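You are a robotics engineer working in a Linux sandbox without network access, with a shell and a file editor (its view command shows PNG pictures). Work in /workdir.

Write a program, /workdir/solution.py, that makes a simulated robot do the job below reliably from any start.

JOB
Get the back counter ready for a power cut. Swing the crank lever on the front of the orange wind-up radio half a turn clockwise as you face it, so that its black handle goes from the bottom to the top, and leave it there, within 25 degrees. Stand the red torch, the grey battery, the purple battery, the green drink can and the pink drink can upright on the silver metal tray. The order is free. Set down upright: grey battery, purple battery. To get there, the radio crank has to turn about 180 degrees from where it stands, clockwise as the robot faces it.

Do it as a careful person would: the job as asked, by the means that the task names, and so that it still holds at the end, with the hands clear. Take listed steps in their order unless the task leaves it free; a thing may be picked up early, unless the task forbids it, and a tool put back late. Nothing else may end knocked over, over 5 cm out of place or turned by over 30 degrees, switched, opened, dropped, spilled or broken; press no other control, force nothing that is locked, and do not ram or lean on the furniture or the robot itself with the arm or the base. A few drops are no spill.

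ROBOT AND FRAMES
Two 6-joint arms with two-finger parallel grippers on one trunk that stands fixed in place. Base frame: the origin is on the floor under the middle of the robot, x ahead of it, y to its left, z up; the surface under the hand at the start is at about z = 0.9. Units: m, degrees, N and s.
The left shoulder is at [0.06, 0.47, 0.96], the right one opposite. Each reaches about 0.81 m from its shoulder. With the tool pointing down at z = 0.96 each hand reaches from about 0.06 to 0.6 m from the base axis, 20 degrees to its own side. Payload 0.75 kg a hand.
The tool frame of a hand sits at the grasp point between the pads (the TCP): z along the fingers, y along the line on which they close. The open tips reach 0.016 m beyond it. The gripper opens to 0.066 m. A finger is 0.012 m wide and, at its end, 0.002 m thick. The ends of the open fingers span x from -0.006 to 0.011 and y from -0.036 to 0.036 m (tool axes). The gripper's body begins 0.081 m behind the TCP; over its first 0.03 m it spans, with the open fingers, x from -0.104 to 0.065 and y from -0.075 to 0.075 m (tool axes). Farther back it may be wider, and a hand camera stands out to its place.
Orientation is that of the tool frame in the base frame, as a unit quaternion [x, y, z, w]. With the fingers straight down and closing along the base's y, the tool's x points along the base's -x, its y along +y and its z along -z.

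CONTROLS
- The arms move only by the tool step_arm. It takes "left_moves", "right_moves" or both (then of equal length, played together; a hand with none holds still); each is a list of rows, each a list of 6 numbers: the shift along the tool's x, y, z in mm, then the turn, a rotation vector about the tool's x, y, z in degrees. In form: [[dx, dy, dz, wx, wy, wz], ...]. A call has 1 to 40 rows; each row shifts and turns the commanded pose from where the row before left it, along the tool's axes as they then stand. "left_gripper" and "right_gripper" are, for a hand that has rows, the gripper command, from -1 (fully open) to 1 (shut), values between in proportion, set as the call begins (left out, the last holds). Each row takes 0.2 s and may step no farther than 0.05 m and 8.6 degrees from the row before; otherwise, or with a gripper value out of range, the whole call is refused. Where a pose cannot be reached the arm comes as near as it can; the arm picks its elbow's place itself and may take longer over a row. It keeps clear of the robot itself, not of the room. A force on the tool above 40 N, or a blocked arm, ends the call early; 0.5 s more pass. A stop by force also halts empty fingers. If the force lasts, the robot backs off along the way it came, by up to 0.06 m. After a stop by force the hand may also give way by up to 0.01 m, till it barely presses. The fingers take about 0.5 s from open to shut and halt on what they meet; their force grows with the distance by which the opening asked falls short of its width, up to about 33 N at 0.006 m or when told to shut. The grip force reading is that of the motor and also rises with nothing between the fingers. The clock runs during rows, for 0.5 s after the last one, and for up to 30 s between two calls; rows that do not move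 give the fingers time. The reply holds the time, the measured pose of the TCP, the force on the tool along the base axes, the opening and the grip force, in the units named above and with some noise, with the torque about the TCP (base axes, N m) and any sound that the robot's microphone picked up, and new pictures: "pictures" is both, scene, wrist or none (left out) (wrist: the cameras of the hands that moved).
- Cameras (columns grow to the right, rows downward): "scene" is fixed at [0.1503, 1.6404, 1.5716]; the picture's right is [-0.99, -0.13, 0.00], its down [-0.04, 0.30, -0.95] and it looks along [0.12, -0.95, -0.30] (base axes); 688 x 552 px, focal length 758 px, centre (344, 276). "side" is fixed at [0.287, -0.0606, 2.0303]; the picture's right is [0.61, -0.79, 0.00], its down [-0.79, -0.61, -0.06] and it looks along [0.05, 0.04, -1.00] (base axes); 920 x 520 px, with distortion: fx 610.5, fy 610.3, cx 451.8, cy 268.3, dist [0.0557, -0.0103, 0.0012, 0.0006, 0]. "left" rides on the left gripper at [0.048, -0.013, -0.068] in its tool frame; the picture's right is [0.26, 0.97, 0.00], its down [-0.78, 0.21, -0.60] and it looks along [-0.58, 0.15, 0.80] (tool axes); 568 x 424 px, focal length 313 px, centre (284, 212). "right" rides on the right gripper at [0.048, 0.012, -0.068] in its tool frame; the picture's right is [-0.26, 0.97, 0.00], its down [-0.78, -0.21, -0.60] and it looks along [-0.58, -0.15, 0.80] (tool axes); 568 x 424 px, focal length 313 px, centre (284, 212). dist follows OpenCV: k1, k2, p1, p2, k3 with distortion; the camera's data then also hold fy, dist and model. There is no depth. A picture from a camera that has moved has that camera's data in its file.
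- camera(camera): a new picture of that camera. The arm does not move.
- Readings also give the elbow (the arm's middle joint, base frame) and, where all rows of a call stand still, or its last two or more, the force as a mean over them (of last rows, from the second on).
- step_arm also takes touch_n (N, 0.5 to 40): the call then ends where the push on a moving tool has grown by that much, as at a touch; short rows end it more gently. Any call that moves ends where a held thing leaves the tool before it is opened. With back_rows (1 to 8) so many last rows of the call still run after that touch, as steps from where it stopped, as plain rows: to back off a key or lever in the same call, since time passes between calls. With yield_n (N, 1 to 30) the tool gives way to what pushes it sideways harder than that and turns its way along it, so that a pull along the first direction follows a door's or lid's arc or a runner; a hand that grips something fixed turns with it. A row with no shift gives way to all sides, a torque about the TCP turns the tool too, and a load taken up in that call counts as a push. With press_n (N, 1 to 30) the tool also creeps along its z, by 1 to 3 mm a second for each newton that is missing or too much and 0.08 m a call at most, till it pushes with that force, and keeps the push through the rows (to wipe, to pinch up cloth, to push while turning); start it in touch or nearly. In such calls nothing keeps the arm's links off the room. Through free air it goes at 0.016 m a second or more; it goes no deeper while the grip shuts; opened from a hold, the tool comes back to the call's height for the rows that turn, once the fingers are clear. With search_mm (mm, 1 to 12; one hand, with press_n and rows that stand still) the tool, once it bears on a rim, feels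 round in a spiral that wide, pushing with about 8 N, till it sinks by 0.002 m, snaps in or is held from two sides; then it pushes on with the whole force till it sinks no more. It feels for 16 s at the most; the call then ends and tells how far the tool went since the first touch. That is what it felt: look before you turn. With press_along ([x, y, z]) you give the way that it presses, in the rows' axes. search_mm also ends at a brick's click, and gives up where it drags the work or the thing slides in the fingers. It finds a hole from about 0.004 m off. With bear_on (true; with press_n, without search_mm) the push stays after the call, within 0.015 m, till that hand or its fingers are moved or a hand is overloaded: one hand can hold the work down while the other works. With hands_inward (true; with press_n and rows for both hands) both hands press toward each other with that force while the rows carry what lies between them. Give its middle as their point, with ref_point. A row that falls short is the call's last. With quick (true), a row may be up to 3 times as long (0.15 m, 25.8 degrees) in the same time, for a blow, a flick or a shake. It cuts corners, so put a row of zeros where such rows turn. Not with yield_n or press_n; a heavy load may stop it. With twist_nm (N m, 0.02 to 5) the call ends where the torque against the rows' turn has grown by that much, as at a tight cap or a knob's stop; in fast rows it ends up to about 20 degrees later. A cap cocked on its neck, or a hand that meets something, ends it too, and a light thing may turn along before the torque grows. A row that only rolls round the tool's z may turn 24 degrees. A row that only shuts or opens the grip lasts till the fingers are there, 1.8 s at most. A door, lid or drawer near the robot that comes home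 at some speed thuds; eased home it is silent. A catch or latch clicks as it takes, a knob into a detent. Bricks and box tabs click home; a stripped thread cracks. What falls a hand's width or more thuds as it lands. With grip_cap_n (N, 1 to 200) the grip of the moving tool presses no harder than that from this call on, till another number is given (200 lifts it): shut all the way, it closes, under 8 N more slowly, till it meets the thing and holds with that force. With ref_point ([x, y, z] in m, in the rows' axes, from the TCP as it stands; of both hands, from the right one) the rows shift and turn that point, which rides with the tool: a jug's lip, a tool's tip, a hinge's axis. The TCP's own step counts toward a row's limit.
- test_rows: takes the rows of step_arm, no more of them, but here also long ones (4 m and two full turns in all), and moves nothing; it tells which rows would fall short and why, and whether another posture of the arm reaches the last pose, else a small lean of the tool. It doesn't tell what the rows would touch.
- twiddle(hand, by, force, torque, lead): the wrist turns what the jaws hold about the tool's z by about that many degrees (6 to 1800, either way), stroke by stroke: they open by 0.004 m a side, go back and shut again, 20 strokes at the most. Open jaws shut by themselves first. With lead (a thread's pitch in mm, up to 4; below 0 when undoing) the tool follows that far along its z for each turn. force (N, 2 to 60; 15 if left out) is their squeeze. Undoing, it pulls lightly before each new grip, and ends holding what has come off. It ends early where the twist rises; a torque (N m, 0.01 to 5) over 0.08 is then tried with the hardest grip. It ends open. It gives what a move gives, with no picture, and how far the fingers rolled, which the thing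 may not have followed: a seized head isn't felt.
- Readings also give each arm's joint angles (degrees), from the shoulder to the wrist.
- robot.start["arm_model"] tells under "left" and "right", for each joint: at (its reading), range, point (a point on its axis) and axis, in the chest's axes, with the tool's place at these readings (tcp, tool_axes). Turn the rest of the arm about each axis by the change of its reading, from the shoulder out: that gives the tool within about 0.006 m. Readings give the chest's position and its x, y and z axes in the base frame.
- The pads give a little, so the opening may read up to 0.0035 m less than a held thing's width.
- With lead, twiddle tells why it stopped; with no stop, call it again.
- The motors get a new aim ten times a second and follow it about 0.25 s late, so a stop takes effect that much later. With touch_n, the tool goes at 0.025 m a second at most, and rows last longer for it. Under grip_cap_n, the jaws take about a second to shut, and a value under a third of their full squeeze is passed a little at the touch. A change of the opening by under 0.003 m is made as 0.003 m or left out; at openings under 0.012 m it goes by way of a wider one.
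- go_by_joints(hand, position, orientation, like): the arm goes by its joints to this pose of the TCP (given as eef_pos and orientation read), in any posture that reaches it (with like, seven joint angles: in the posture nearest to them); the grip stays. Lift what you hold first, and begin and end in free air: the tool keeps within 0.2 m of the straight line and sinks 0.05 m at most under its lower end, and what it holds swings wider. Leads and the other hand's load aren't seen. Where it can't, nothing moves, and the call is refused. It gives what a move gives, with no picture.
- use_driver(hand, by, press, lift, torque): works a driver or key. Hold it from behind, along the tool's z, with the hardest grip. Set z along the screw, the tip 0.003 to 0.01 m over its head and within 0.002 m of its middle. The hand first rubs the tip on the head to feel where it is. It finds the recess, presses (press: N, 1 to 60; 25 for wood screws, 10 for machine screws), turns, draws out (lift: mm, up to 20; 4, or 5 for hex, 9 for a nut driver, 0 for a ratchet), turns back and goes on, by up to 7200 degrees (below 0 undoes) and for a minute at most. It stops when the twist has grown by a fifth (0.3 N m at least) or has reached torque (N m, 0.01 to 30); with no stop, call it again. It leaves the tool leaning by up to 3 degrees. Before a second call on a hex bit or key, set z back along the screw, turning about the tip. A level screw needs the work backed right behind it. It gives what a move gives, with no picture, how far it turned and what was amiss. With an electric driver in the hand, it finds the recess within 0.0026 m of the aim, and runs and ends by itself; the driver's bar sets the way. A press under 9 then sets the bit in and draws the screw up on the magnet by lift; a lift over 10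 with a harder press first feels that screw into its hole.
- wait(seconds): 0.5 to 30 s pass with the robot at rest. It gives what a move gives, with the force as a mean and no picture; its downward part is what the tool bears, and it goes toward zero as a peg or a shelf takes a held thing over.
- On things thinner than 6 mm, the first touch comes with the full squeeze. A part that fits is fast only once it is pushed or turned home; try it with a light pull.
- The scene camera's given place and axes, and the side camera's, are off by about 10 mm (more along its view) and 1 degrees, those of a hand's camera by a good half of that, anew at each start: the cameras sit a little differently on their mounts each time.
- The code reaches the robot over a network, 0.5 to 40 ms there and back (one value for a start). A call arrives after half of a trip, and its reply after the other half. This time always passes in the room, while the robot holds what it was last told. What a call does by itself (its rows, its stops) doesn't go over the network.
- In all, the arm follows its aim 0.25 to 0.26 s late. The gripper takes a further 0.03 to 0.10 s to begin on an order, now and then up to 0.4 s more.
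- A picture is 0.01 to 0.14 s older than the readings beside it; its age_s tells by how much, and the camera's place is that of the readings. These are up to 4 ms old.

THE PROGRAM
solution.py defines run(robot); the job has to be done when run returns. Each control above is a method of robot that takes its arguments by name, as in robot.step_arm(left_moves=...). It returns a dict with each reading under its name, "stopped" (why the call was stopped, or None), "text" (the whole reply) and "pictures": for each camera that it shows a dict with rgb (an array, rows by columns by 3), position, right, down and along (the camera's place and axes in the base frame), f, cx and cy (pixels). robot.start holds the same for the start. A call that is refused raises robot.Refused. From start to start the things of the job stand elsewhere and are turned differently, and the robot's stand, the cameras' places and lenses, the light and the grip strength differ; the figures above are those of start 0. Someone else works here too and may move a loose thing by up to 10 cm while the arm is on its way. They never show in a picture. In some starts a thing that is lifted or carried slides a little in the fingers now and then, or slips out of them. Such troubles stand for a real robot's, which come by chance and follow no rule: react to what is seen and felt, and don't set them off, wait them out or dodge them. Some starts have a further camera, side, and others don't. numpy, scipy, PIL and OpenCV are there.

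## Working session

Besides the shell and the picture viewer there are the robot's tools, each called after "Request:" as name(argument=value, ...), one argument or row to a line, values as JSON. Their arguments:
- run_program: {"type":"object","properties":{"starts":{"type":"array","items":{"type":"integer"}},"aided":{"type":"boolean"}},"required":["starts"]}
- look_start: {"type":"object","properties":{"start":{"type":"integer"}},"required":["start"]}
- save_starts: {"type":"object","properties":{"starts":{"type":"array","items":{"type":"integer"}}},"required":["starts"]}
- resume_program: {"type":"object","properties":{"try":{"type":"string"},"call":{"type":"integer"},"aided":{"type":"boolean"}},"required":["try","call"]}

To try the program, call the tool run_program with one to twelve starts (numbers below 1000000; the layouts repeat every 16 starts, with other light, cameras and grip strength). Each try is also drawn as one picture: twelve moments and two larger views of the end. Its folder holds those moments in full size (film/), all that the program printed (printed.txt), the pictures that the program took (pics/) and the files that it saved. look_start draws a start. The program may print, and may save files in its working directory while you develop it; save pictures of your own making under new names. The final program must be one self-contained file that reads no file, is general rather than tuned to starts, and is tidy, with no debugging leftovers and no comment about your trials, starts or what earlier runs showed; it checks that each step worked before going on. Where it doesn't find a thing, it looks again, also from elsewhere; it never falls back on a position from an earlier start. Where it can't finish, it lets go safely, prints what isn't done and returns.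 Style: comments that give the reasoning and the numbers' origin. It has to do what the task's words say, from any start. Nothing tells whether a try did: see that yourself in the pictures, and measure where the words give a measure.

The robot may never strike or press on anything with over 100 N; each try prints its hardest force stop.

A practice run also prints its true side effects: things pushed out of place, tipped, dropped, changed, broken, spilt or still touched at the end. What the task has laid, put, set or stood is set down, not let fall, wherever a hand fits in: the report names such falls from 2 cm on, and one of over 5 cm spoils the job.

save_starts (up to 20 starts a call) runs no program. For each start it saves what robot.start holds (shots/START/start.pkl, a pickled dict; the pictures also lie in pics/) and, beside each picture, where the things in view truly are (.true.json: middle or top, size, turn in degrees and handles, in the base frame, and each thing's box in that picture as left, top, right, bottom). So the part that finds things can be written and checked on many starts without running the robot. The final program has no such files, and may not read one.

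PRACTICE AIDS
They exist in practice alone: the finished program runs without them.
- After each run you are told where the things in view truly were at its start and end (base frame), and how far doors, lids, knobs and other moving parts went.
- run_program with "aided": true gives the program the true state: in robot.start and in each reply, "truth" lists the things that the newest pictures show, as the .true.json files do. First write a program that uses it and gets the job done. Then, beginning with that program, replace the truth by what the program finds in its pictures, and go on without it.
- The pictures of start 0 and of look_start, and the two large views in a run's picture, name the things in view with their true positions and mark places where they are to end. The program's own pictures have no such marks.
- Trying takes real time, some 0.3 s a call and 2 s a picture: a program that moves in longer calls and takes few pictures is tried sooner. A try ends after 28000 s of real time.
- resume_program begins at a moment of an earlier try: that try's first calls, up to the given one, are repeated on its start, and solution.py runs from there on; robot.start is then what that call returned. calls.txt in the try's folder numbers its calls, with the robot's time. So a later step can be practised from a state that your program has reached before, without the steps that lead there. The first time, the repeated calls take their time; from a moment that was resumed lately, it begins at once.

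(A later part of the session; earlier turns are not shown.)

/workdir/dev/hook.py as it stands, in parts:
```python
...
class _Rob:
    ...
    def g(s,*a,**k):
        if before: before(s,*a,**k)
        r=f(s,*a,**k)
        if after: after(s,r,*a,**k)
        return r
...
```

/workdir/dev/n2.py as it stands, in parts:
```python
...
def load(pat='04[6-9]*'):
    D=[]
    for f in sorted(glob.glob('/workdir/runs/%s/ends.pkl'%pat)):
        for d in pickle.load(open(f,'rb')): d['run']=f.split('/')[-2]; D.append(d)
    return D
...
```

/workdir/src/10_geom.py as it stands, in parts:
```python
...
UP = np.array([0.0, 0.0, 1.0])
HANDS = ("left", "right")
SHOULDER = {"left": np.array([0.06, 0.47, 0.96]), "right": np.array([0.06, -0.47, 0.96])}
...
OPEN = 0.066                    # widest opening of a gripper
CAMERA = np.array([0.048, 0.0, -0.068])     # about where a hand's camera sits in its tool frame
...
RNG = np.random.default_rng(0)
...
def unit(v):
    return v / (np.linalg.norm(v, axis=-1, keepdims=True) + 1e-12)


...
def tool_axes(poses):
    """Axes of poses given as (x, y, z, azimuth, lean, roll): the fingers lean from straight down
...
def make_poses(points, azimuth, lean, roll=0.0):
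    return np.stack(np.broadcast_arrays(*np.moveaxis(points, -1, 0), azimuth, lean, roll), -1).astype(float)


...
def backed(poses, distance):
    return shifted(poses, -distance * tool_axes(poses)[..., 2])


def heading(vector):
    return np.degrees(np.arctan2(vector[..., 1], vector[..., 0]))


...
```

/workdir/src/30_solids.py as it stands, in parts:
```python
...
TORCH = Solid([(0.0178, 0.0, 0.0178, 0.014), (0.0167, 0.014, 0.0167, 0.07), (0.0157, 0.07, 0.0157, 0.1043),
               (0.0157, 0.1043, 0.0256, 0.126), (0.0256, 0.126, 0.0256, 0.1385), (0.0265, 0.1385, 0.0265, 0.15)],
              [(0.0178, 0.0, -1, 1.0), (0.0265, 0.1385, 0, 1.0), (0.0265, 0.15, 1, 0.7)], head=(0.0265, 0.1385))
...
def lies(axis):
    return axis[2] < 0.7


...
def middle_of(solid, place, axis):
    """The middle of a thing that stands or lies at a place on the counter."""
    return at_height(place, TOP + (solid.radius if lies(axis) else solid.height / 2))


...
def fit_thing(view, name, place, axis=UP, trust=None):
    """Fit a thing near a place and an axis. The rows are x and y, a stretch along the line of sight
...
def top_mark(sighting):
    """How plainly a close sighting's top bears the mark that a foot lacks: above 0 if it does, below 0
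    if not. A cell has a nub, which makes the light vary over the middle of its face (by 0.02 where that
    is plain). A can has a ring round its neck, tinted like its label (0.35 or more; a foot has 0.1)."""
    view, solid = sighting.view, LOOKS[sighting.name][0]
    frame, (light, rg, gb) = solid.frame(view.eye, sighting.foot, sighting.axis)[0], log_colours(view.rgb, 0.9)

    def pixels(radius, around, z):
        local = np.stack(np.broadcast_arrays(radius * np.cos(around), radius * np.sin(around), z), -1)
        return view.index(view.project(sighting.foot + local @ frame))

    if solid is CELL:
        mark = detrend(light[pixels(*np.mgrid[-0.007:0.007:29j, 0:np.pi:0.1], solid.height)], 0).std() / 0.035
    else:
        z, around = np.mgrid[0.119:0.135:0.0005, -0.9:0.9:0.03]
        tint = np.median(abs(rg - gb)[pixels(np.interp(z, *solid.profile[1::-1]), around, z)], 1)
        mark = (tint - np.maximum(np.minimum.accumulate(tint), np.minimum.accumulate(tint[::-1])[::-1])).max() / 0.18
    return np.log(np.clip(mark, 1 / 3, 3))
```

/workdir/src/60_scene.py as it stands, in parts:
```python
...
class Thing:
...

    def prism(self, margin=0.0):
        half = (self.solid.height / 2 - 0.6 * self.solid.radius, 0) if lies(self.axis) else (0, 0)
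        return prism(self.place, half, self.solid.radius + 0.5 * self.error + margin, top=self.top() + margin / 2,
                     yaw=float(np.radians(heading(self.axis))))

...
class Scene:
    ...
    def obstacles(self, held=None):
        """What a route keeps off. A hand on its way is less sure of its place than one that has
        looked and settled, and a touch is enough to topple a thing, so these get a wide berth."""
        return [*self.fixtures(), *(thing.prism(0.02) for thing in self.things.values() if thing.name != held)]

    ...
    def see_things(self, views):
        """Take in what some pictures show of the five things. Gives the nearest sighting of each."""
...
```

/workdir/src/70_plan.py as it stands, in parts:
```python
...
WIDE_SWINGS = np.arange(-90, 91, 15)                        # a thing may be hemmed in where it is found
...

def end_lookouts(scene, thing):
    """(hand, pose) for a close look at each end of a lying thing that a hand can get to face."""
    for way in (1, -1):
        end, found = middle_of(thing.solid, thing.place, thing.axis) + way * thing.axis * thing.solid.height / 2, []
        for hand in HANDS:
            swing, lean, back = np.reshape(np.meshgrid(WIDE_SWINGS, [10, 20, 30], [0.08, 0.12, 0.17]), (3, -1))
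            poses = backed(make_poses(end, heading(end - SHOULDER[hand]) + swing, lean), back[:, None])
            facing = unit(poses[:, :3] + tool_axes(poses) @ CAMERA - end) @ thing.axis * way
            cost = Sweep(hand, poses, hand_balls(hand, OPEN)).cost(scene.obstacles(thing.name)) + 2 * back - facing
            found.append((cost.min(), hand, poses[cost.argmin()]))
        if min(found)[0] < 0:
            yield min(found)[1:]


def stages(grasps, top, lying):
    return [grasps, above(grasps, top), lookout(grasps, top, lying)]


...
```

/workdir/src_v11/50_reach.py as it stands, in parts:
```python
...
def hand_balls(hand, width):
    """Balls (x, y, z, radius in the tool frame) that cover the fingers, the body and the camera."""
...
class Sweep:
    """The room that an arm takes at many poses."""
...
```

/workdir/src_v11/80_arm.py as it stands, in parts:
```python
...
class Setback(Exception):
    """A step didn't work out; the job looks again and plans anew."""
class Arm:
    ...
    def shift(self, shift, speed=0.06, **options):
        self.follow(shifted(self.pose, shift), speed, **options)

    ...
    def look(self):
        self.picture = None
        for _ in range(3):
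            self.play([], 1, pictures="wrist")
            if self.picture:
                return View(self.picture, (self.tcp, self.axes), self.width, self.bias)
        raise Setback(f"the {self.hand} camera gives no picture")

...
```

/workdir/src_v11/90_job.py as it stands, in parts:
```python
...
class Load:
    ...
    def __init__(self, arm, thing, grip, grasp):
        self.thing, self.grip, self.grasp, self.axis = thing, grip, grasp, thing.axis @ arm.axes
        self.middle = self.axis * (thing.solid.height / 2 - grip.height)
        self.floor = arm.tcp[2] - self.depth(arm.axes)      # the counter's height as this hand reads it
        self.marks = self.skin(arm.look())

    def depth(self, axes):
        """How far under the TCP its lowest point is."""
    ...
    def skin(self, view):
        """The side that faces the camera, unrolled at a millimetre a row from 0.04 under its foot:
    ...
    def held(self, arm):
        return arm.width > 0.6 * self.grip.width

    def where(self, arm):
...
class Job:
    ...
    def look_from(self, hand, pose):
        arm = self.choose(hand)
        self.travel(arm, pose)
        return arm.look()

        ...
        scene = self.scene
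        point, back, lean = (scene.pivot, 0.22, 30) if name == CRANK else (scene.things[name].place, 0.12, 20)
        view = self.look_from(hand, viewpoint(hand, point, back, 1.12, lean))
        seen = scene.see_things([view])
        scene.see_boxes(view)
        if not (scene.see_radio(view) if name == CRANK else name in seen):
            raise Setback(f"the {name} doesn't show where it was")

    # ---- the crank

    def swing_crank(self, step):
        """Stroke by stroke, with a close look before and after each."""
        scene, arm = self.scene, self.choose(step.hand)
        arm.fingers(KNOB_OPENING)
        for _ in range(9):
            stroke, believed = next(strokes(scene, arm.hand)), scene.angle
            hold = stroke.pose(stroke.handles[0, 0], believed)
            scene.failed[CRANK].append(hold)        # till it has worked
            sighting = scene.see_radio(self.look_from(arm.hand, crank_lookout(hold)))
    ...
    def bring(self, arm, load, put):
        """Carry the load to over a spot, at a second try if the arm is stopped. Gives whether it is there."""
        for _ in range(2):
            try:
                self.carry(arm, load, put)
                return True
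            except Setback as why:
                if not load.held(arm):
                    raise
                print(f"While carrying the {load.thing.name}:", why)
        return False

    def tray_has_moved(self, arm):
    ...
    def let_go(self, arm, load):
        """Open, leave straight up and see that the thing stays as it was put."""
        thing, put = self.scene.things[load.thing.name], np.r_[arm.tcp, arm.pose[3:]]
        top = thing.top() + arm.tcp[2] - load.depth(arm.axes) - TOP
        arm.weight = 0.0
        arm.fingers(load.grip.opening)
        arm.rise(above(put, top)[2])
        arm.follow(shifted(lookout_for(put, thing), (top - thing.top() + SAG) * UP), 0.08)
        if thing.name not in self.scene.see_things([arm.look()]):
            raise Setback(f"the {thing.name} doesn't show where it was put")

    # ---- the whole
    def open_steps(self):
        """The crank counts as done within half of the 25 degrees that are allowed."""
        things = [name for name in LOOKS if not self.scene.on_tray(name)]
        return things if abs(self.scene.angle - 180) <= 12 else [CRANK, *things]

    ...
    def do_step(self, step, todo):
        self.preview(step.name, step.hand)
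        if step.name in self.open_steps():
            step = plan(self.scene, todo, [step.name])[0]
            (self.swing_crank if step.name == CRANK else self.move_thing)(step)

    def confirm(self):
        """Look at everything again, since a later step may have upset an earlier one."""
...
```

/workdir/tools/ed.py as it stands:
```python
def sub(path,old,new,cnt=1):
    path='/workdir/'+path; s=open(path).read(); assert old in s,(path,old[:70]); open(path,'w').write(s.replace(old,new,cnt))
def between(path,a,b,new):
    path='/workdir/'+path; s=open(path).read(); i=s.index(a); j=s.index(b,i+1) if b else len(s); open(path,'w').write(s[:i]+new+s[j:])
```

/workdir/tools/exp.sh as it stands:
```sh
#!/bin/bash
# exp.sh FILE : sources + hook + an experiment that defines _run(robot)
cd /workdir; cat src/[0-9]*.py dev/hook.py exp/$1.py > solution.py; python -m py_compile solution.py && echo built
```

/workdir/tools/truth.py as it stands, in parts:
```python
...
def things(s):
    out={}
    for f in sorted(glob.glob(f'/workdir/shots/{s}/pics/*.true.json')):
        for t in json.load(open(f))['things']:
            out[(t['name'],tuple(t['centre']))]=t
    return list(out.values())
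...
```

```bash
cd /workdir && PYTHONPATH=tools python - <<'E'
from ed import *
sub('src/30_solids.py',"0).std() / 0.035","0).std() / 0.05")
sub('src/30_solids.py','''A cell has a nub, which makes the light vary over the middle of its face (by 0.02 where that
    is plain). A can''','''A cell has a nub, which makes the light vary over the middle of its face (by 0.1 or more; a
    foot has 0.02). A can''')
between('src/70_plan.py','def end_lookouts','def stages','''def end_lookouts(scene, thing):
    """(way along its axis, hand, pose) for a close look at each end of a lying thing that a camera can
    get to face, within about 70 degrees."""
    swing, lean, back = np.reshape(np.meshgrid(WIDE_SWINGS, [10, 20, 30], [0.08, 0.12, 0.17]), (3, -1))
    for way in (1, -1):
        end, found = middle_of(thing.solid, thing.place, thing.axis) + way * thing.axis * thing.solid.height / 2, []
        for hand in HANDS:
            poses = backed(make_poses(end, heading(end - SHOULDER[hand]) + swing, lean), back[:, None])
            facing = unit(poses[:, :3] + tool_axes(poses) @ CAMERA - end) @ thing.axis * way
            cost = Sweep(hand, poses, hand_balls(hand, OPEN)).cost(scene.obstacles(thing.name)) + 2 * back - facing
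            found.append((cost.min(), hand, poses[cost.argmin()]))
        cost, hand, pose = min(found)
        if cost < -0.2:
            yield way, hand, pose


''')
sub('src/90_job.py','''        self.marks = self.skin(arm.look())

    def depth''','''        self.width, self.marks = arm.width, self.skin(arm.look())

    def depth''')
sub('src/90_job.py','''        return arm.width > 0.6 * self.grip.width
''','''        """Whether it is still well between the pads, whose gap then varies by 0.0015 at most."""
        return arm.width > self.width - 0.004
''')
sub('src/90_job.py','''    # ---- the crank

''','''    def find_top(self, thing):
        """From above, the two ends of a lying can or cell look alike, so each is looked in the face."""
        evidence = 0.1      # for the end that is taken to be its top so far
        for way, hand, pose in end_lookouts(self.scene, thing):
            end = fit_thing(self.look_from(hand, pose), thing.name, thing.place, way * thing.axis, thing.error + 0.005)
            evidence += way * top_mark(end) * (end.edges > 0.22)
        if evidence < 0:
            thing.axis = -thing.axis

    # ---- the crank

''')
sub('src/90_job.py','''                if not load.held(arm):
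                    raise
                print(f"While''','''                if not load.held(arm):
                    if arm.width > 0.008:       # it hangs by its top edge, and is lowered before it is let go
                        arm.shift(min(load.floor + load.thing.solid.height + 0.008 - arm.tcp[2], 0) * UP, 0.04)
                    raise
                print(f"While''')
sub('src/90_job.py','''        if step.name in self.open_steps():
            step = plan''','''        if step.name in self.open_steps():
            thing = self.scene.things.get(step.name)
            if thing and thing.ends_alike():
                self.find_top(thing)
            step = plan''')
sub('src/60_scene.py','''    def prism(self, margin''','''    def ends_alike(self):
        return lies(self.axis) and self.solid is not TORCH

    def prism(self, margin''')
sub('src/90_job.py','''        if thing.name not in self.scene.see_things([arm.look()]):
            raise Setback(f"the {thing.name} doesn't show where it was put")
''','''        sighting = self.scene.see_things([arm.look()]).get(thing.name)
        if not sighting:
            raise Setback(f"the {thing.name} doesn't show where it was put")
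        if load.thing.ends_alike() and not lies(sighting.axis) and top_mark(sighting) < 0:
            print(f"Not sure: the {thing.name} was stood up again, but may be on its head.")
''')
E
grep -n "def top_mark" -A6 src/30_solids.py; awk 'length>120{print FILENAME": "FNR}' src/*.py; cat dev/n11.py | head -50
```

```text
270:def top_mark(sighting):
271-    """How plainly a close sighting's top bears the mark that a foot lacks: above 0 if it does, below 0
272-    if not. A cell has a nub, which makes the light vary over the middle of its face (by 0.1 or more; a
273-    foot has 0.02). A can has a ring round its neck, tinted like its label (0.35 or more; a foot has 0.1)."""
274-    view, solid = sighting.view, LOOKS[sighting.name][0]
275-    frame, (light, rg, gb) = solid.frame(view.eye, sighting.foot, sighting.axis)[0], log_colours(view.rgb, 0.9)
276-
from n2 import *
if sys.argv[1]=='ends':
  for k,d in enumerate(load()):
    v=view_of(d); so=LOOKS[d['name']][0]; way=np.sign(d['axis']@(v.eye-middle_of(so,d['place'],d['axis'])))
    G=[fit_thing(v,d['name'],d['place'],way*d['axis'],d['error']+.005) for _ in range(3)]; g=G[0]
    facing=unit(v.eye-g.foot-g.axis*so.height)@g.axis
    if facing>.25: print(k,d['name'][:10],'TOP ' if way>0 else 'foot','facing %.2f'%facing,*['e%.2f m%+.2f'%(g.edges,top_mark(g)) for g in G])
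else:
  def pivot(L): return next(np.array(t['centre'])+[.023,0,0] for _,_,r in L for t in r.get('truth') or [] if t['name']=='radio crank')
  def read(v,place,piv):
    sc=Scene(); sc.pivot=piv; t=sc.things['grey battery']=Thing('grey battery',at_height(place,TOP),.03); t.lost=True
    return next((g for g in sc.sightings(v) if g.name=='grey battery'),None)
  def txt(g): return '-' if not g else ('%s%.2f/%.2f'%('L' if lies(g.axis) else 'S',g.score,g.edges)).lower() if not g.clear else '%s%.2f/%.2f'%('L' if lies(g.axis) else 'S',g.score,g.edges)
  T={}; PV={}
  for d in pickle.load(open('grey.pkl','rb')):
    if d['run'] not in PV: PV[d['run']]=pivot(pickle.load(open('/workdir/runs/%s/log.pkl'%d['run'],'rb')))
    T.setdefault(d['run'],[]).append(txt(read(View(d['pic'],d['pose'],d['width'],Bias(d['hand'])),d['c']+[.03,.03,0],PV[d['run']])))
  for k,x in T.items(): print(k,*x)
  for run in ('046_start1000','046_start1004','046_start1006','042_start1001','042_start1005','042_start1009','042_start1010','043_start1002'):
    L=pickle.load(open('/workdir/runs/%s/log.pkl'%run,'rb')); out=[]
    R=[(h,rep) for name,kw,rep in L[5:] for h in HANDS if h in rep.get('pictures',{}) and 1.08<rep[h+'_eef_pos'][2]<1.22]
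    for h,rep in R[::max(1,len(R)//14)][:14]:
        v=View(rep['pictures'][h],(np.array(rep[h+'_eef_pos']),Rotation.from_quat(rep[h+'_orientation']).as_matrix()),rep[h+'_width'],Bias(h))
        out.append(txt(read(v,v.tcp+.3*v.axes[:,2],pivot(L))))
    print('standing',run,*out)
```

```bash
cd /workdir && { cat exp/drop.py; cat <<'E'

TIP=lambda rng:['grey battery',['purple battery','purple battery','green can','pink can'][rng.integers(4)]]
SALT=3
_ftop=Job.find_top; _FL=set()
def _find_top(s,thing):
    if thing.name not in _FL and RNG.random()<.7: thing.axis=-thing.axis; print('TEST flipped',thing.name)
    _FL.add(thing.name); a=thing.axis; n=len(_LOG); _ftop(s,thing); print('find_top',thing.name,'turned' if a@thing.axis<0 else 'kept','calls',n,len(_LOG))
Job.find_top=_find_top
_tm=top_mark
def top_mark(g):
    r=_tm(g); print('  mark %+.2f edges %.2f'%(r,g.edges),'lying' if lies(g.axis) else 'standing'); return r
E
} > exp/flip.py && bash tools/exp.sh flip
```

```text
built
```

Request:
run_program(
  starts=[1000,1001,1002,1003,1005,1007,1009,2013],
  aided=true,
)

```text
start 1000: the program ran to its end; ended at 576 s after 241 calls; force stops 0; side effects: none; picture: runs/047_start1000/film.png
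truly, at the start (base frame, m): radio crank middle [0.707, 0.14, 0.961], turned to 0.0 degrees (shut 0.0, open 360.0); torch battery middle [0.504, -0.3, 0.93], turned 107.0 degrees; baking tray middle [0.484, -0.008, 0.909], turned -5.0 degrees; torch middle [0.334, -0.369, 0.975], turned 44.0 degrees; torch battery middle [0.467, -0.229, 0.93], turned -177.0 degrees; drink can middle [0.331, 0.406, 0.967], turned 176.0 degrees; drink can middle [0.42, 0.23, 0.967], turned 32.0 degrees; pod key middle [0.616, 0.494, 0.904], turned -90.0 degrees; pod key middle [0.616, 0.437, 0.904], turned -84.0 degrees
truly, at the end (base frame, m): radio crank middle [0.707, 0.14, 0.961], turned to 0.0 degrees (shut 0.0, open 360.0); torch battery middle [0.567, -0.071, 0.934], turned 169.0 degrees; baking tray middle [0.484, -0.008, 0.909], turned -5.0 degrees; torch middle [0.475, -0.073, 0.979], turned 67.0 degrees; torch battery middle [0.378, -0.064, 0.934], turned -97.0 degrees; drink can middle [0.381, 0.036, 0.971], turned 102.0 degrees; drink can middle [0.504, 0.029, 0.971], turned 37.0 degrees
truly, parts that move: radio crank turns from 0 (shut) to 360 (open) degrees: 0 at the start, 0 to 0 on the way, 0 at the end; wind-up radio power switch turns from 0 (shut) to 90 (open) degrees: 0 at the start, 0 to 0 on the way, 0 at the end
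Setback (grey battery): dropped by the test
Setback (green can): dropped by the test
  mark -1.10 edges 0.48 lying
find_top green can kept calls 200 202
  mark +1.10 edges 0.47 standing
Done: the crank is at the top and the things are on the tray.
calls 242 time 576.2 cpu 95

start 1001: the program ran to its end; ended at 692 s after 288 calls; force stops 0; side effects: none; picture: runs/047_start1001/film.png
truly, at the start (base frame, m): radio crank middle [0.657, 0.04, 0.961], turned to 0.0 degrees (shut 0.0, open 360.0); torch battery middle [0.464, -0.27, 0.93], turned -125.0 degrees; baking tray middle [0.453, -0.009, 0.909], turned 162.0 degrees; torch middle [0.442, -0.361, 0.975], turned 6.0 degrees; torch battery middle [0.54, -0.308, 0.93], turned 175.0 degrees; drink can middle [0.35, 0.389, 0.967], turned 136.0 degrees; drink can middle [0.479, 0.392, 0.967], turned 95.0 degrees; wind-up radio power switch middle [0.67, 0.15, 1.035], turned to 0.0 degrees (shut 0.0, open 90.0); pod key middle [0.612, 0.33, 0.904], turned -72.0 degrees
truly, at the end (base frame, m): radio crank middle [0.657, 0.04, 0.961], turned to 0.0 degrees (shut 0.0, open 360.0); torch battery middle [0.554, 0.0, 0.934], turned -39.0 degrees; baking tray middle [0.453, -0.009, 0.909], turned 162.0 degrees; torch middle [0.356, -0.017, 0.979], turned 47.0 degrees; torch battery middle [0.49, -0.097, 0.934], turned -118.0 degrees; drink can middle [0.462, 0.021, 0.971], turned 57.0 degrees; drink can middle [0.382, 0.081, 0.971], turned -7.0 degrees
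truly, parts that move: radio crank turns from 0 (shut) to 360 (open) degrees: 0 at the start, 0 to 0 on the way, 0 at the end; wind-up radio power switch turns from 0 (shut) to 90 (open) degrees: 0 at the start, 0 to 0 on the way, 0 at the end; pod key cabinet door turns from 0 (shut) to 105 (open) degrees: 0 at the start, 0 to 0 on the way, 0 at the end
Setback (grey battery): dropped by the test
  mark -0.91 edges 0.62 lying
find_top grey battery kept calls 77 79
  mark +1.10 edges 0.68 lying
  mark -1.07 edges 0.69 lying
find_top grey battery kept calls 113 117
  mark +1.10 edges 0.52 standing
Setback (purple battery): the purple battery doesn't show where it was
Setback (pink can): dropped by the test
Done: the crank is at the top and the things are on the tray.
calls 289 time 691.6 cpu 115

start 1002: the program ran to its end; ended at 466 s after 179 calls; force stops 0; side effects: none; picture: runs/047_start1002/film.png
truly, at the start (base frame, m): radio crank middle [0.657, 0.09, 0.961], turned to 0.0 degrees (shut 0.0, open 360.0); torch battery middle [0.333, -0.348, 0.93], turned 74.0 degrees; baking tray middle [0.506, -0.01, 0.909], turned -107.0 degrees; torch middle [0.409, -0.344, 0.975], turned 66.0 degrees; torch battery middle [0.479, -0.378, 0.93], turned -158.0 degrees; drink can middle [0.314, 0.366, 0.967], turned -167.0 degrees; drink can middle [0.452, 0.281, 0.967], turned -90.0 degrees; pod key middle [0.565, 0.284, 0.904], turned -72.0 degrees; pod key middle [0.566, 0.34, 0.904], turned -78.0 degrees; wind-up radio power switch middle [0.67, 0.2, 1.035], turned to 0.0 degrees (shut 0.0, open 90.0); pod key middle [0.566, 0.397, 0.904], turned -84.0 degrees
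truly, at the end (base frame, m): radio crank middle [0.657, 0.09, 0.961], turned to 0.0 degrees (shut 0.0, open 360.0); torch battery middle [0.409, -0.118, 0.934], turned 76.0 degrees; baking tray middle [0.506, -0.01, 0.909], turned -107.0 degrees; torch middle [0.433, -0.017, 0.979], turned 96.0 degrees; torch battery middle [0.542, -0.109, 0.934], turned -58.0 degrees; drink can middle [0.504, 0.129, 0.971], turned 162.0 degrees; drink can middle [0.538, 0.021, 0.971], turned 167.0 degrees
truly, parts that move: radio crank turns from 0 (shut) to 360 (open) degrees: 0 at the start, 0 to 0 on the way, 0 at the end; wind-up radio power switch turns from 0 (shut) to 90 (open) degrees: 0 at the start, 0 to 0 on the way, 0 at the end
Setback (pink can): dropped by the test
The purple battery has slid 22 mm in the fingers.
Setback (grey battery): dropped by the test
Done: the crank is at the top and the things are on the tray.
calls 180 time 465.5 cpu 86

start 1003: the program ran to its end; ended at 611 s after 259 calls; force stops 0; side effects: none; picture: runs/047_start1003/film.png
truly, at the start (base frame, m): radio crank middle [0.707, -0.06, 0.961], turned to 0.0 degrees (shut 0.0, open 360.0); torch battery middle [0.504, -0.425, 0.93], turned -14.0 degrees; baking tray middle [0.481, -0.014, 0.909], turned 8.0 degrees; torch middle [0.474, -0.337, 0.975], turned -178.0 degrees; torch battery middle [0.547, -0.265, 0.93], turned -126.0 degrees; drink can middle [0.361, 0.348, 0.967], turned 121.0 degrees; drink can middle [0.393, 0.243, 0.967], turned 161.0 degrees; pod key middle [0.615, 0.265, 0.904], turned -72.0 degrees; pod key middle [0.616, 0.321, 0.904], turned -78.0 degrees
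truly, at the end (base frame, m): radio crank middle [0.707, -0.06, 0.961], turned to 0.0 degrees (shut 0.0, open 360.0); torch battery middle [0.478, -0.077, 0.934], turned 38.0 degrees; baking tray middle [0.481, -0.014, 0.909], turned 8.0 degrees; torch middle [0.357, -0.092, 0.979], turned -145.0 degrees; torch battery middle [0.573, -0.062, 0.934], turned -66.0 degrees; drink can middle [0.373, 0.011, 0.971], turned 63.0 degrees; drink can middle [0.5, 0.025, 0.971], turned 144.0 degrees
truly, parts that move: radio crank turns from 0 (shut) to 360 (open) degrees: 0 at the start, 0 to 0 on the way, 0 at the end; wind-up radio power switch turns from 0 (shut) to 90 (open) degrees: 0 at the start, 0 to 0 on the way, 0 at the end
The pink can has slid 19 mm in the fingers.
Setback (pink can): the pink can has slipped out
Setback (green can): dropped by the test
Setback (grey battery): dropped by the test
Done: the crank is at the top and the things are on the tray.
calls 260 time 611.0 cpu 116

start 1005: the program ran to its end; ended at 502 s after 204 calls; force stops 0; side effects: none; picture: runs/047_start1005/film.png
truly, at the start (base frame, m): radio crank middle [0.707, 0.09, 0.961], turned to 0.0 degrees (shut 0.0, open 360.0); torch battery middle [0.55, -0.272, 0.93], turned -109.0 degrees; baking tray middle [0.486, 0.162, 0.909], turned 19.0 degrees; torch middle [0.511, -0.193, 0.975], turned -20.0 degrees; torch battery middle [0.59, -0.151, 0.93], turned -27.0 degrees; drink can middle [0.358, 0.552, 0.967], turned 108.0 degrees; drink can middle [0.414, 0.413, 0.967], turned -176.0 degrees; wind-up radio power switch middle [0.72, 0.2, 1.035], turned to 0.0 degrees (shut 0.0, open 90.0); pod key middle [0.615, 0.448, 0.904], turned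 -72.0 degrees
truly, at the end (base frame, m): radio crank middle [0.707, 0.09, 0.961], turned to 0.0 degrees (shut 0.0, open 360.0); torch battery middle [0.398, 0.056, 0.934], turned -67.0 degrees; baking tray middle [0.486, 0.162, 0.909], turned 19.0 degrees; torch middle [0.364, 0.135, 0.979], turned -31.0 degrees; torch battery middle [0.486, 0.082, 0.934], turned 27.0 degrees; drink can middle [0.432, 0.221, 0.971], turned 43.0 degrees; drink can middle [0.55, 0.276, 0.971], turned 112.0 degrees
truly, parts that move: radio crank turns from 0 (shut) to 360 (open) degrees: 0 at the start, 0 to 0 on the way, 0 at the end; wind-up radio power switch turns from 0 (shut) to 90 (open) degrees: 0 at the start, 0 to 0 on the way, 0 at the end
Setback (pink can): dropped by the test
Setback (grey battery): dropped by the test
Done: the crank is at the top and the things are on the tray.
calls 205 time 502.0 cpu 89

start 1007: the program ran to its end; ended at 861 s after 354 calls; force stops 6, the hardest at 40 N; side effects: can lime tipped; picture: runs/047_start1007/film.png
truly, at the start (base frame, m): radio crank middle [0.707, -0.16, 0.961], turned to 0.0 degrees (shut 0.0, open 360.0); torch battery middle [0.517, -0.389, 0.93], turned -53.0 degrees; baking tray middle [0.477, -0.062, 0.909], turned -12.0 degrees; torch middle [0.419, -0.373, 0.975], turned 103.0 degrees; torch battery middle [0.624, -0.378, 0.93], turned -148.0 degrees; drink can middle [0.474, 0.19, 0.967], turned 5.0 degrees; drink can middle [0.447, 0.311, 0.967], turned -8.0 degrees; pod key middle [0.616, 0.436, 0.904], turned -90.0 degrees; pod key middle [0.616, 0.379, 0.904], turned -84.0 degrees; pod key middle [0.616, 0.322, 0.904], turned -78.0 degrees; pod key middle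 [0.615, 0.266, 0.904], turned -72.0 degrees; petty cash box lid middle [0.723, 0.62, 0.976], turned to -0.0 degrees (shut 0.0, open 105.0); petty cash box middle [0.725, 0.62, 0.926], turned -90.0 degrees; wind-up radio power switch middle [0.72, -0.05, 1.035], turned to 0.0 degrees (shut 0.0, open 90.0)
truly, at the end (base frame, m): radio crank middle [0.707, -0.16, 0.961], turned to 0.0 degrees (shut 0.0, open 360.0); torch battery middle [0.567, -0.102, 0.934], turned 8.0 degrees; baking tray middle [0.477, -0.062, 0.909], turned -12.0 degrees; torch middle [0.375, -0.086, 0.979], turned 139.0 degrees; torch battery middle [0.486, -0.154, 0.934], turned -88.0 degrees; drink can middle [0.593, -0.033, 0.933], turned 102.0 degrees; drink can middle [0.378, 0.026, 0.971], turned -40.0 degrees
truly, parts that move: radio crank turns from 0 (shut) to 360 (open) degrees: 0 at the start, 0 to 0 on the way, 0 at the end; petty cash box lid turns from 0 (shut) to 105 (open) degrees: -0 at the start, -0 to -0 on the way, -0 at the end; wind-up radio power switch turns from 0 (shut) to 90 (open) degrees: 0 at the start, 0 to 0 on the way, 0 at the end; pod key cabinet door turns from 0 (shut) to 105 (open) degrees: 0 at the start, 0 to 0 on the way, 0 at the end
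Setback (grey battery): dropped by the test
Setback (green can): dropped by the test
TEST flipped green can
  mark +0.49 edges 0.36 lying
find_top green can turned calls 171 173
While carrying the green can: stopped in row 27 (right hand): the force on the tool passed its limit at 40 N (the readings are from after the stop); the commanded pose is now the measured one
While carrying the green can: stopped in row 3 (right hand): the force on the tool passed its limit at 40 N (the readings are from after the stop); the commanded pose is now the measured one
While carrying the green can: stopped in row 3 (right hand): the force on the tool passed its limit at 40 N (the readings are from after the stop); the commanded pose is now the measured one
While carrying the green can: stopped in row 3 (right hand): the force on the tool passed its limit at 40 N (the readings are from after the stop); the commanded pose is now the measured one
Setback (green can): the green can had to be put back
find_top green can kept calls 258 258
While carrying the green can: stopped in row 7 (left hand): the force on the tool passed its limit at 40 N (the readings are from after the stop); the commanded pose is now the measured one
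The green can has slid 30 mm in the fingers.
While carrying the green can: stopped in row 5 (left hand): the force on the tool passed its limit at 40 N (the readings are from after the stop); the commanded pose is now the measured one
Setback (green can): the green can doesn't show where it was put
  mark +0.52 edges 0.35 lying
find_top green can kept calls 312 314
Setback (green can): there is no safe way to take the green can
  mark +0.33 edges 0.38 lying
find_top green can kept calls 328 330
Setback (green can): there is no safe way to take the green can
  mark -0.06 edges 0.38 lying
find_top green can kept calls 344 346
Setback (green can): there is no safe way to take the green can
Not done: green can
calls 355 time 861.3 cpu 161

start 1009: the program ran to its end; ended at 629 s after 258 calls; force stops 0; side effects: torch battery was let fall 2 cm into its place; picture: runs/047_start1009/film.png
truly, at the start (base frame, m): radio crank middle [0.707, -0.16, 0.961], turned to 0.0 degrees (shut 0.0, open 360.0); torch battery middle [0.499, -0.315, 0.93], turned 85.0 degrees; baking tray middle [0.462, -0.105, 0.909], turned 3.0 degrees; torch middle [0.362, -0.361, 0.975], turned 51.0 degrees; torch battery middle [0.56, -0.293, 0.93], turned -6.0 degrees; drink can middle [0.393, 0.206, 0.967], turned -157.0 degrees; drink can middle [0.559, 0.103, 0.967], turned -95.0 degrees; pod key middle [0.615, 0.237, 0.904], turned -72.0 degrees; pod key middle [0.616, 0.293, 0.904], turned -78.0 degrees
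truly, at the end (base frame, m): radio crank middle [0.707, -0.16, 0.961], turned to 0.0 degrees (shut 0.0, open 360.0); torch battery middle [0.406, -0.195, 0.934], turned 168.0 degrees; baking tray middle [0.462, -0.105, 0.909], turned 3.0 degrees; torch middle [0.461, -0.106, 0.979], turned 74.0 degrees; torch battery middle [0.564, -0.163, 0.934], turned -5.0 degrees; drink can middle [0.363, -0.083, 0.971], turned -167.0 degrees; drink can middle [0.55, -0.033, 0.971], turned -88.0 degrees
truly, parts that move: radio crank turns from 0 (shut) to 360 (open) degrees: 0 at the start, 0 to 0 on the way, 0 at the end; wind-up radio power switch turns from 0 (shut) to 90 (open) degrees: 0 at the start, 0 to 0 on the way, 0 at the end; petty cash box lid turns from 0 (shut) to 105 (open) degrees: -0 at the start, -0 to -0 on the way, -0 at the end; pod key cabinet door turns from 0 (shut) to 105 (open) degrees: 0 at the start, 0 to 0 on the way, 0 at the end
Setback (grey battery): dropped by the test
Setback (purple battery): the purple battery doesn't show where it was
Setback (green can): dropped by the test
TEST flipped green can
  mark -1.10 edges 0.38 lying
find_top green can turned calls 152 154
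  mark +0.69 edges 0.52 lying
  mark -1.10 edges 0.42 lying
find_top green can kept calls 216 220
  mark +1.10 edges 0.39 standing
Done: the crank is at the top and the things are on the tray.
calls 259 time 629.1 cpu 127

start 2013: the program ran to its end; ended at 1006 s after 423 calls; force stops 0; side effects: none; picture: runs/047_start2013/film.png
truly, at the start (base frame, m): radio crank middle [0.707, 0.09, 0.961], turned to 0.0 degrees (shut 0.0, open 360.0); torch battery middle [0.55, -0.272, 0.93], turned -109.0 degrees; baking tray middle [0.486, 0.162, 0.909], turned 19.0 degrees; torch middle [0.511, -0.193, 0.975], turned -20.0 degrees; torch battery middle [0.59, -0.151, 0.93], turned -27.0 degrees; drink can middle [0.358, 0.552, 0.967], turned 108.0 degrees; drink can middle [0.414, 0.413, 0.967], turned -176.0 degrees; wind-up radio power switch middle [0.72, 0.2, 1.035], turned to 0.0 degrees (shut 0.0, open 90.0); pod key middle [0.615, 0.448, 0.904], turned -72.0 degrees
truly, at the end (base frame, m): radio crank middle [0.707, 0.09, 0.961], turned to 0.0 degrees (shut 0.0, open 360.0); torch battery middle [0.395, 0.074, 0.934], turned -49.0 degrees; baking tray middle [0.486, 0.162, 0.909], turned 19.0 degrees; torch middle [0.362, 0.143, 0.979], turned -31.0 degrees; torch battery middle [0.483, 0.079, 0.934], turned -100.0 degrees; drink can middle [0.469, 0.204, 0.971], turned 28.0 degrees; drink can middle [0.58, 0.164, 0.971], turned 133.0 degrees
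truly, parts that move: radio crank turns from 0 (shut) to 360 (open) degrees: 0 at the start, 0 to 0 on the way, 0 at the end; wind-up radio power switch turns from 0 (shut) to 90 (open) degrees: 0 at the start, 0 to 0 on the way, 0 at the end
Setback (purple battery): stopped in row 13 (right hand): the held thing left the tool; the commanded pose is now the measured one
TEST flipped purple battery
  mark +1.10 edges 0.78 lying
  mark -0.85 edges 0.63 lying
find_top purple battery kept calls 104 110
The purple battery has slid 12 mm in the fingers.
  mark +1.10 edges 0.85 lying
  mark -1.05 edges 0.75 lying
find_top purple battery kept calls 143 148
  mark +1.10 edges 0.75 standing
Setback (grey battery): dropped by the test
TEST flipped grey battery
  mark -1.10 edges 0.72 lying
find_top grey battery turned calls 212 214
The green can has slid 37 mm in the fingers.
Setback (green can): stopped in row 21 (left hand): the held thing left the tool; the commanded pose is now the measured one
  mark +1.10 edges 0.67 lying
  mark -1.10 edges 0.75 lying
find_top grey battery kept calls 308 312
Setback (grey battery): stopped in row 14 (right hand): the held thing left the tool; the commanded pose is now the measured one
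  mark -1.10 edges 0.80 lying
find_top grey battery kept calls 342 344
  mark +1.10 edges 0.65 lying
  mark -1.10 edges 0.74 lying
find_top grey battery kept calls 376 380
  mark +1.10 edges 0.59 standing
Done: the crank is at the top and the things are on the tray.
calls 424 time 1006.3 cpu 153
```

```bash
cd /workdir && grep -n -B14 -A8 "SETBACK the pink can has slipped" runs/047_start1003/trace.txt | cut -c1-170; python - <<'E'
import pickle,glob
for f in sorted(glob.glob('runs/047_*/log.pkl')):
    L=pickle.load(open(f,'rb')); seen={}
    for n,k,r in L[-12:]:
        for t in r.get('truth') or []:
            if t['name'] in('torch battery','drink can','torch'): seen[(t['name'],round(t['centre'][0],2),round(t['centre'][1],2))]=t['tilt']
    print(f,[(k[0][:8],v) for k,v in seen.items()])
E
grep -n "TIPPED" runs/047_start1009/trace.txt
```

```text
48-[20]    l move_thing/hover t82 (394 245 1063.4) lag (-3.4 2.8 0.7) r0.6 F -8,10,-3 w66.0 g0 off (-2.3 1.2 -0.6)
49-[21]    l settle/shift t83 (396 244 1063.7) lag (-3.2 2.7 1.0) r0.6 F -9,10,-2 w66.0 g0 off (-2.2 1.0 -0.3)
50-[22]    l hover/look t84 (396 244 1063.7) lag (-3.2 2.7 1.0) r0.6 F -9,10,-3 w66.0 g0
51-[22] hover check 0.73 seen 0.40 (-0.0 0.4)
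52-[23]    l move_thing/pick t88 (398 243 998.7) lag (-0.5 -1.2 4.3) r1.0 F -0,0,4 w66.0 g0 off (-1.1 -0.3 -0.3)
53-[24]    l pick/fingers t90 (398 243 998.3) lag (0.1 -1.4 3.9) r0.8 F -0,-1,3 w57.1 g18
54-[25]    l __init__/look t90 (398 243 998.3) lag (0.1 -1.4 3.9) r0.8 F -1,-2,4 w57.1 g18
55-[25] picked roll -0.3 floor (903.3) droop 0.34
56-[26]    l rise/shift t92 (399 243 1033.8) lag (-0.5 -1.0 -13.8) r1.9 F 2,0,-12 w57.1 g18 off (0.2 -0.6 -0.2)
57-[27]    l lift/look t93 (399 243 1033.8) lag (-0.5 -1.0 -13.8) r1.9 F 2,0,-12 w57.1 g19
58-[27] in hand (1005.8) true (1003.0) tilt 0
59-[28]    l bring/carry t98 (419 177 1045.6) lag (-0.6 1.9 0.9) r1.2 F 0,-3,3 w51.7 g17 off (-0.2 2.2 1.1)
60-[29]    l lift/look t99 (419 177 1045.6) lag (-0.6 1.9 0.9) r1.2 F 0,-1,3 w51.7 g16
61-[29] in hand (999.5) true (968.0) tilt 2
62:[29] SETBACK the pink can has slipped out
63-[30]    l bring/shift t100 (419 177 1045.6) lag (-0.6 1.9 1.2) r1.2 F 1,-2,3 w51.7 g17 off (-0.2 2.2 1.4)
64-[31]    l withdraw/fingers t102 (419 177 1045.1) lag (-0.8 2.0 0.7) r1.5 F -1,2,-2 w66.0 g0
65-[32]    l rise/shift t104 (419 174 1088.2) lag (0.5 -2.0 -11.6) r1.3 F 1,-0,-8 w66.0 g0 off (-0.4 -0.5 -0.9)
66-[33]    l park/travel t110 (189 320 1270.7) lag (-2.1 4.1 0.9) r0.9 F -4,4,-16 w66.0 g0 off (-0.5 2.3 0.7)
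67-[34]    r look_for/travel t114 (256 -129 1179.3) lag (0.5 -2.2 0.7) r0.8 F -9,-17,-18 w66.0 g0 off (1.5 -0.6 -0.7)
68-[35]    r look_for/look t115 (256 -129 1179.3) lag (0.5 -2.2 0.7) r0.8 F -9,-18,-18 w66.0 g0
69-[36]    r look_for/travel t118 (316 -19 1129.7) lag (-1.5 -1.4 1.3) r0.7 F -11,-20,-15 w66.0 g0 off (-0.7 0.1 -0.3)
70-[37]    r look_for/look t119 (316 -19 1129.7) lag (-1.5 -1.4 1.3) r0.7 F -11,-20,-14 w66.0 g0
runs/047_start1000/log.pkl [('torch ba', 0), ('torch', 0), ('torch ba', 0), ('drink ca', 0), ('drink ca', 0)]
runs/047_start1001/log.pkl [('torch ba', 0), ('torch', 0), ('torch ba', 0), ('drink ca', 0), ('drink ca', 0)]
runs/047_start1002/log.pkl [('torch ba', 0), ('torch', 0), ('torch ba', 0), ('drink ca', 0), ('drink ca', 0)]
runs/047_start1003/log.pkl [('torch ba', 0), ('torch', 0), ('torch ba', 0), ('drink ca', 0), ('drink ca', 0)]
runs/047_start1005/log.pkl [('torch ba', 0), ('torch', 0), ('torch ba', 0), ('drink ca', 0), ('drink ca', 0)]
runs/047_start1007/log.pkl [('torch ba', 0), ('torch', 0), ('torch ba', 0), ('drink ca', 90), ('drink ca', 0)]
runs/047_start1009/log.pkl [('torch ba', 0), ('torch', 0), ('torch ba', 0), ('drink ca', 0), ('drink ca', 0)]
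runs/047_start2013/log.pkl [('torch ba', 0), ('torch', 0), ('torch ba', 0), ('drink ca', 0), ('drink ca', 0)]
111:[59] TIPPED grey battery [ 0.402 -0.19   0.9  ] [-0.429  0.017  0.903]
241:[138] TIPPED green can [0.342 0.145 0.9  ] [ 0.461 -0.335  0.822]
```

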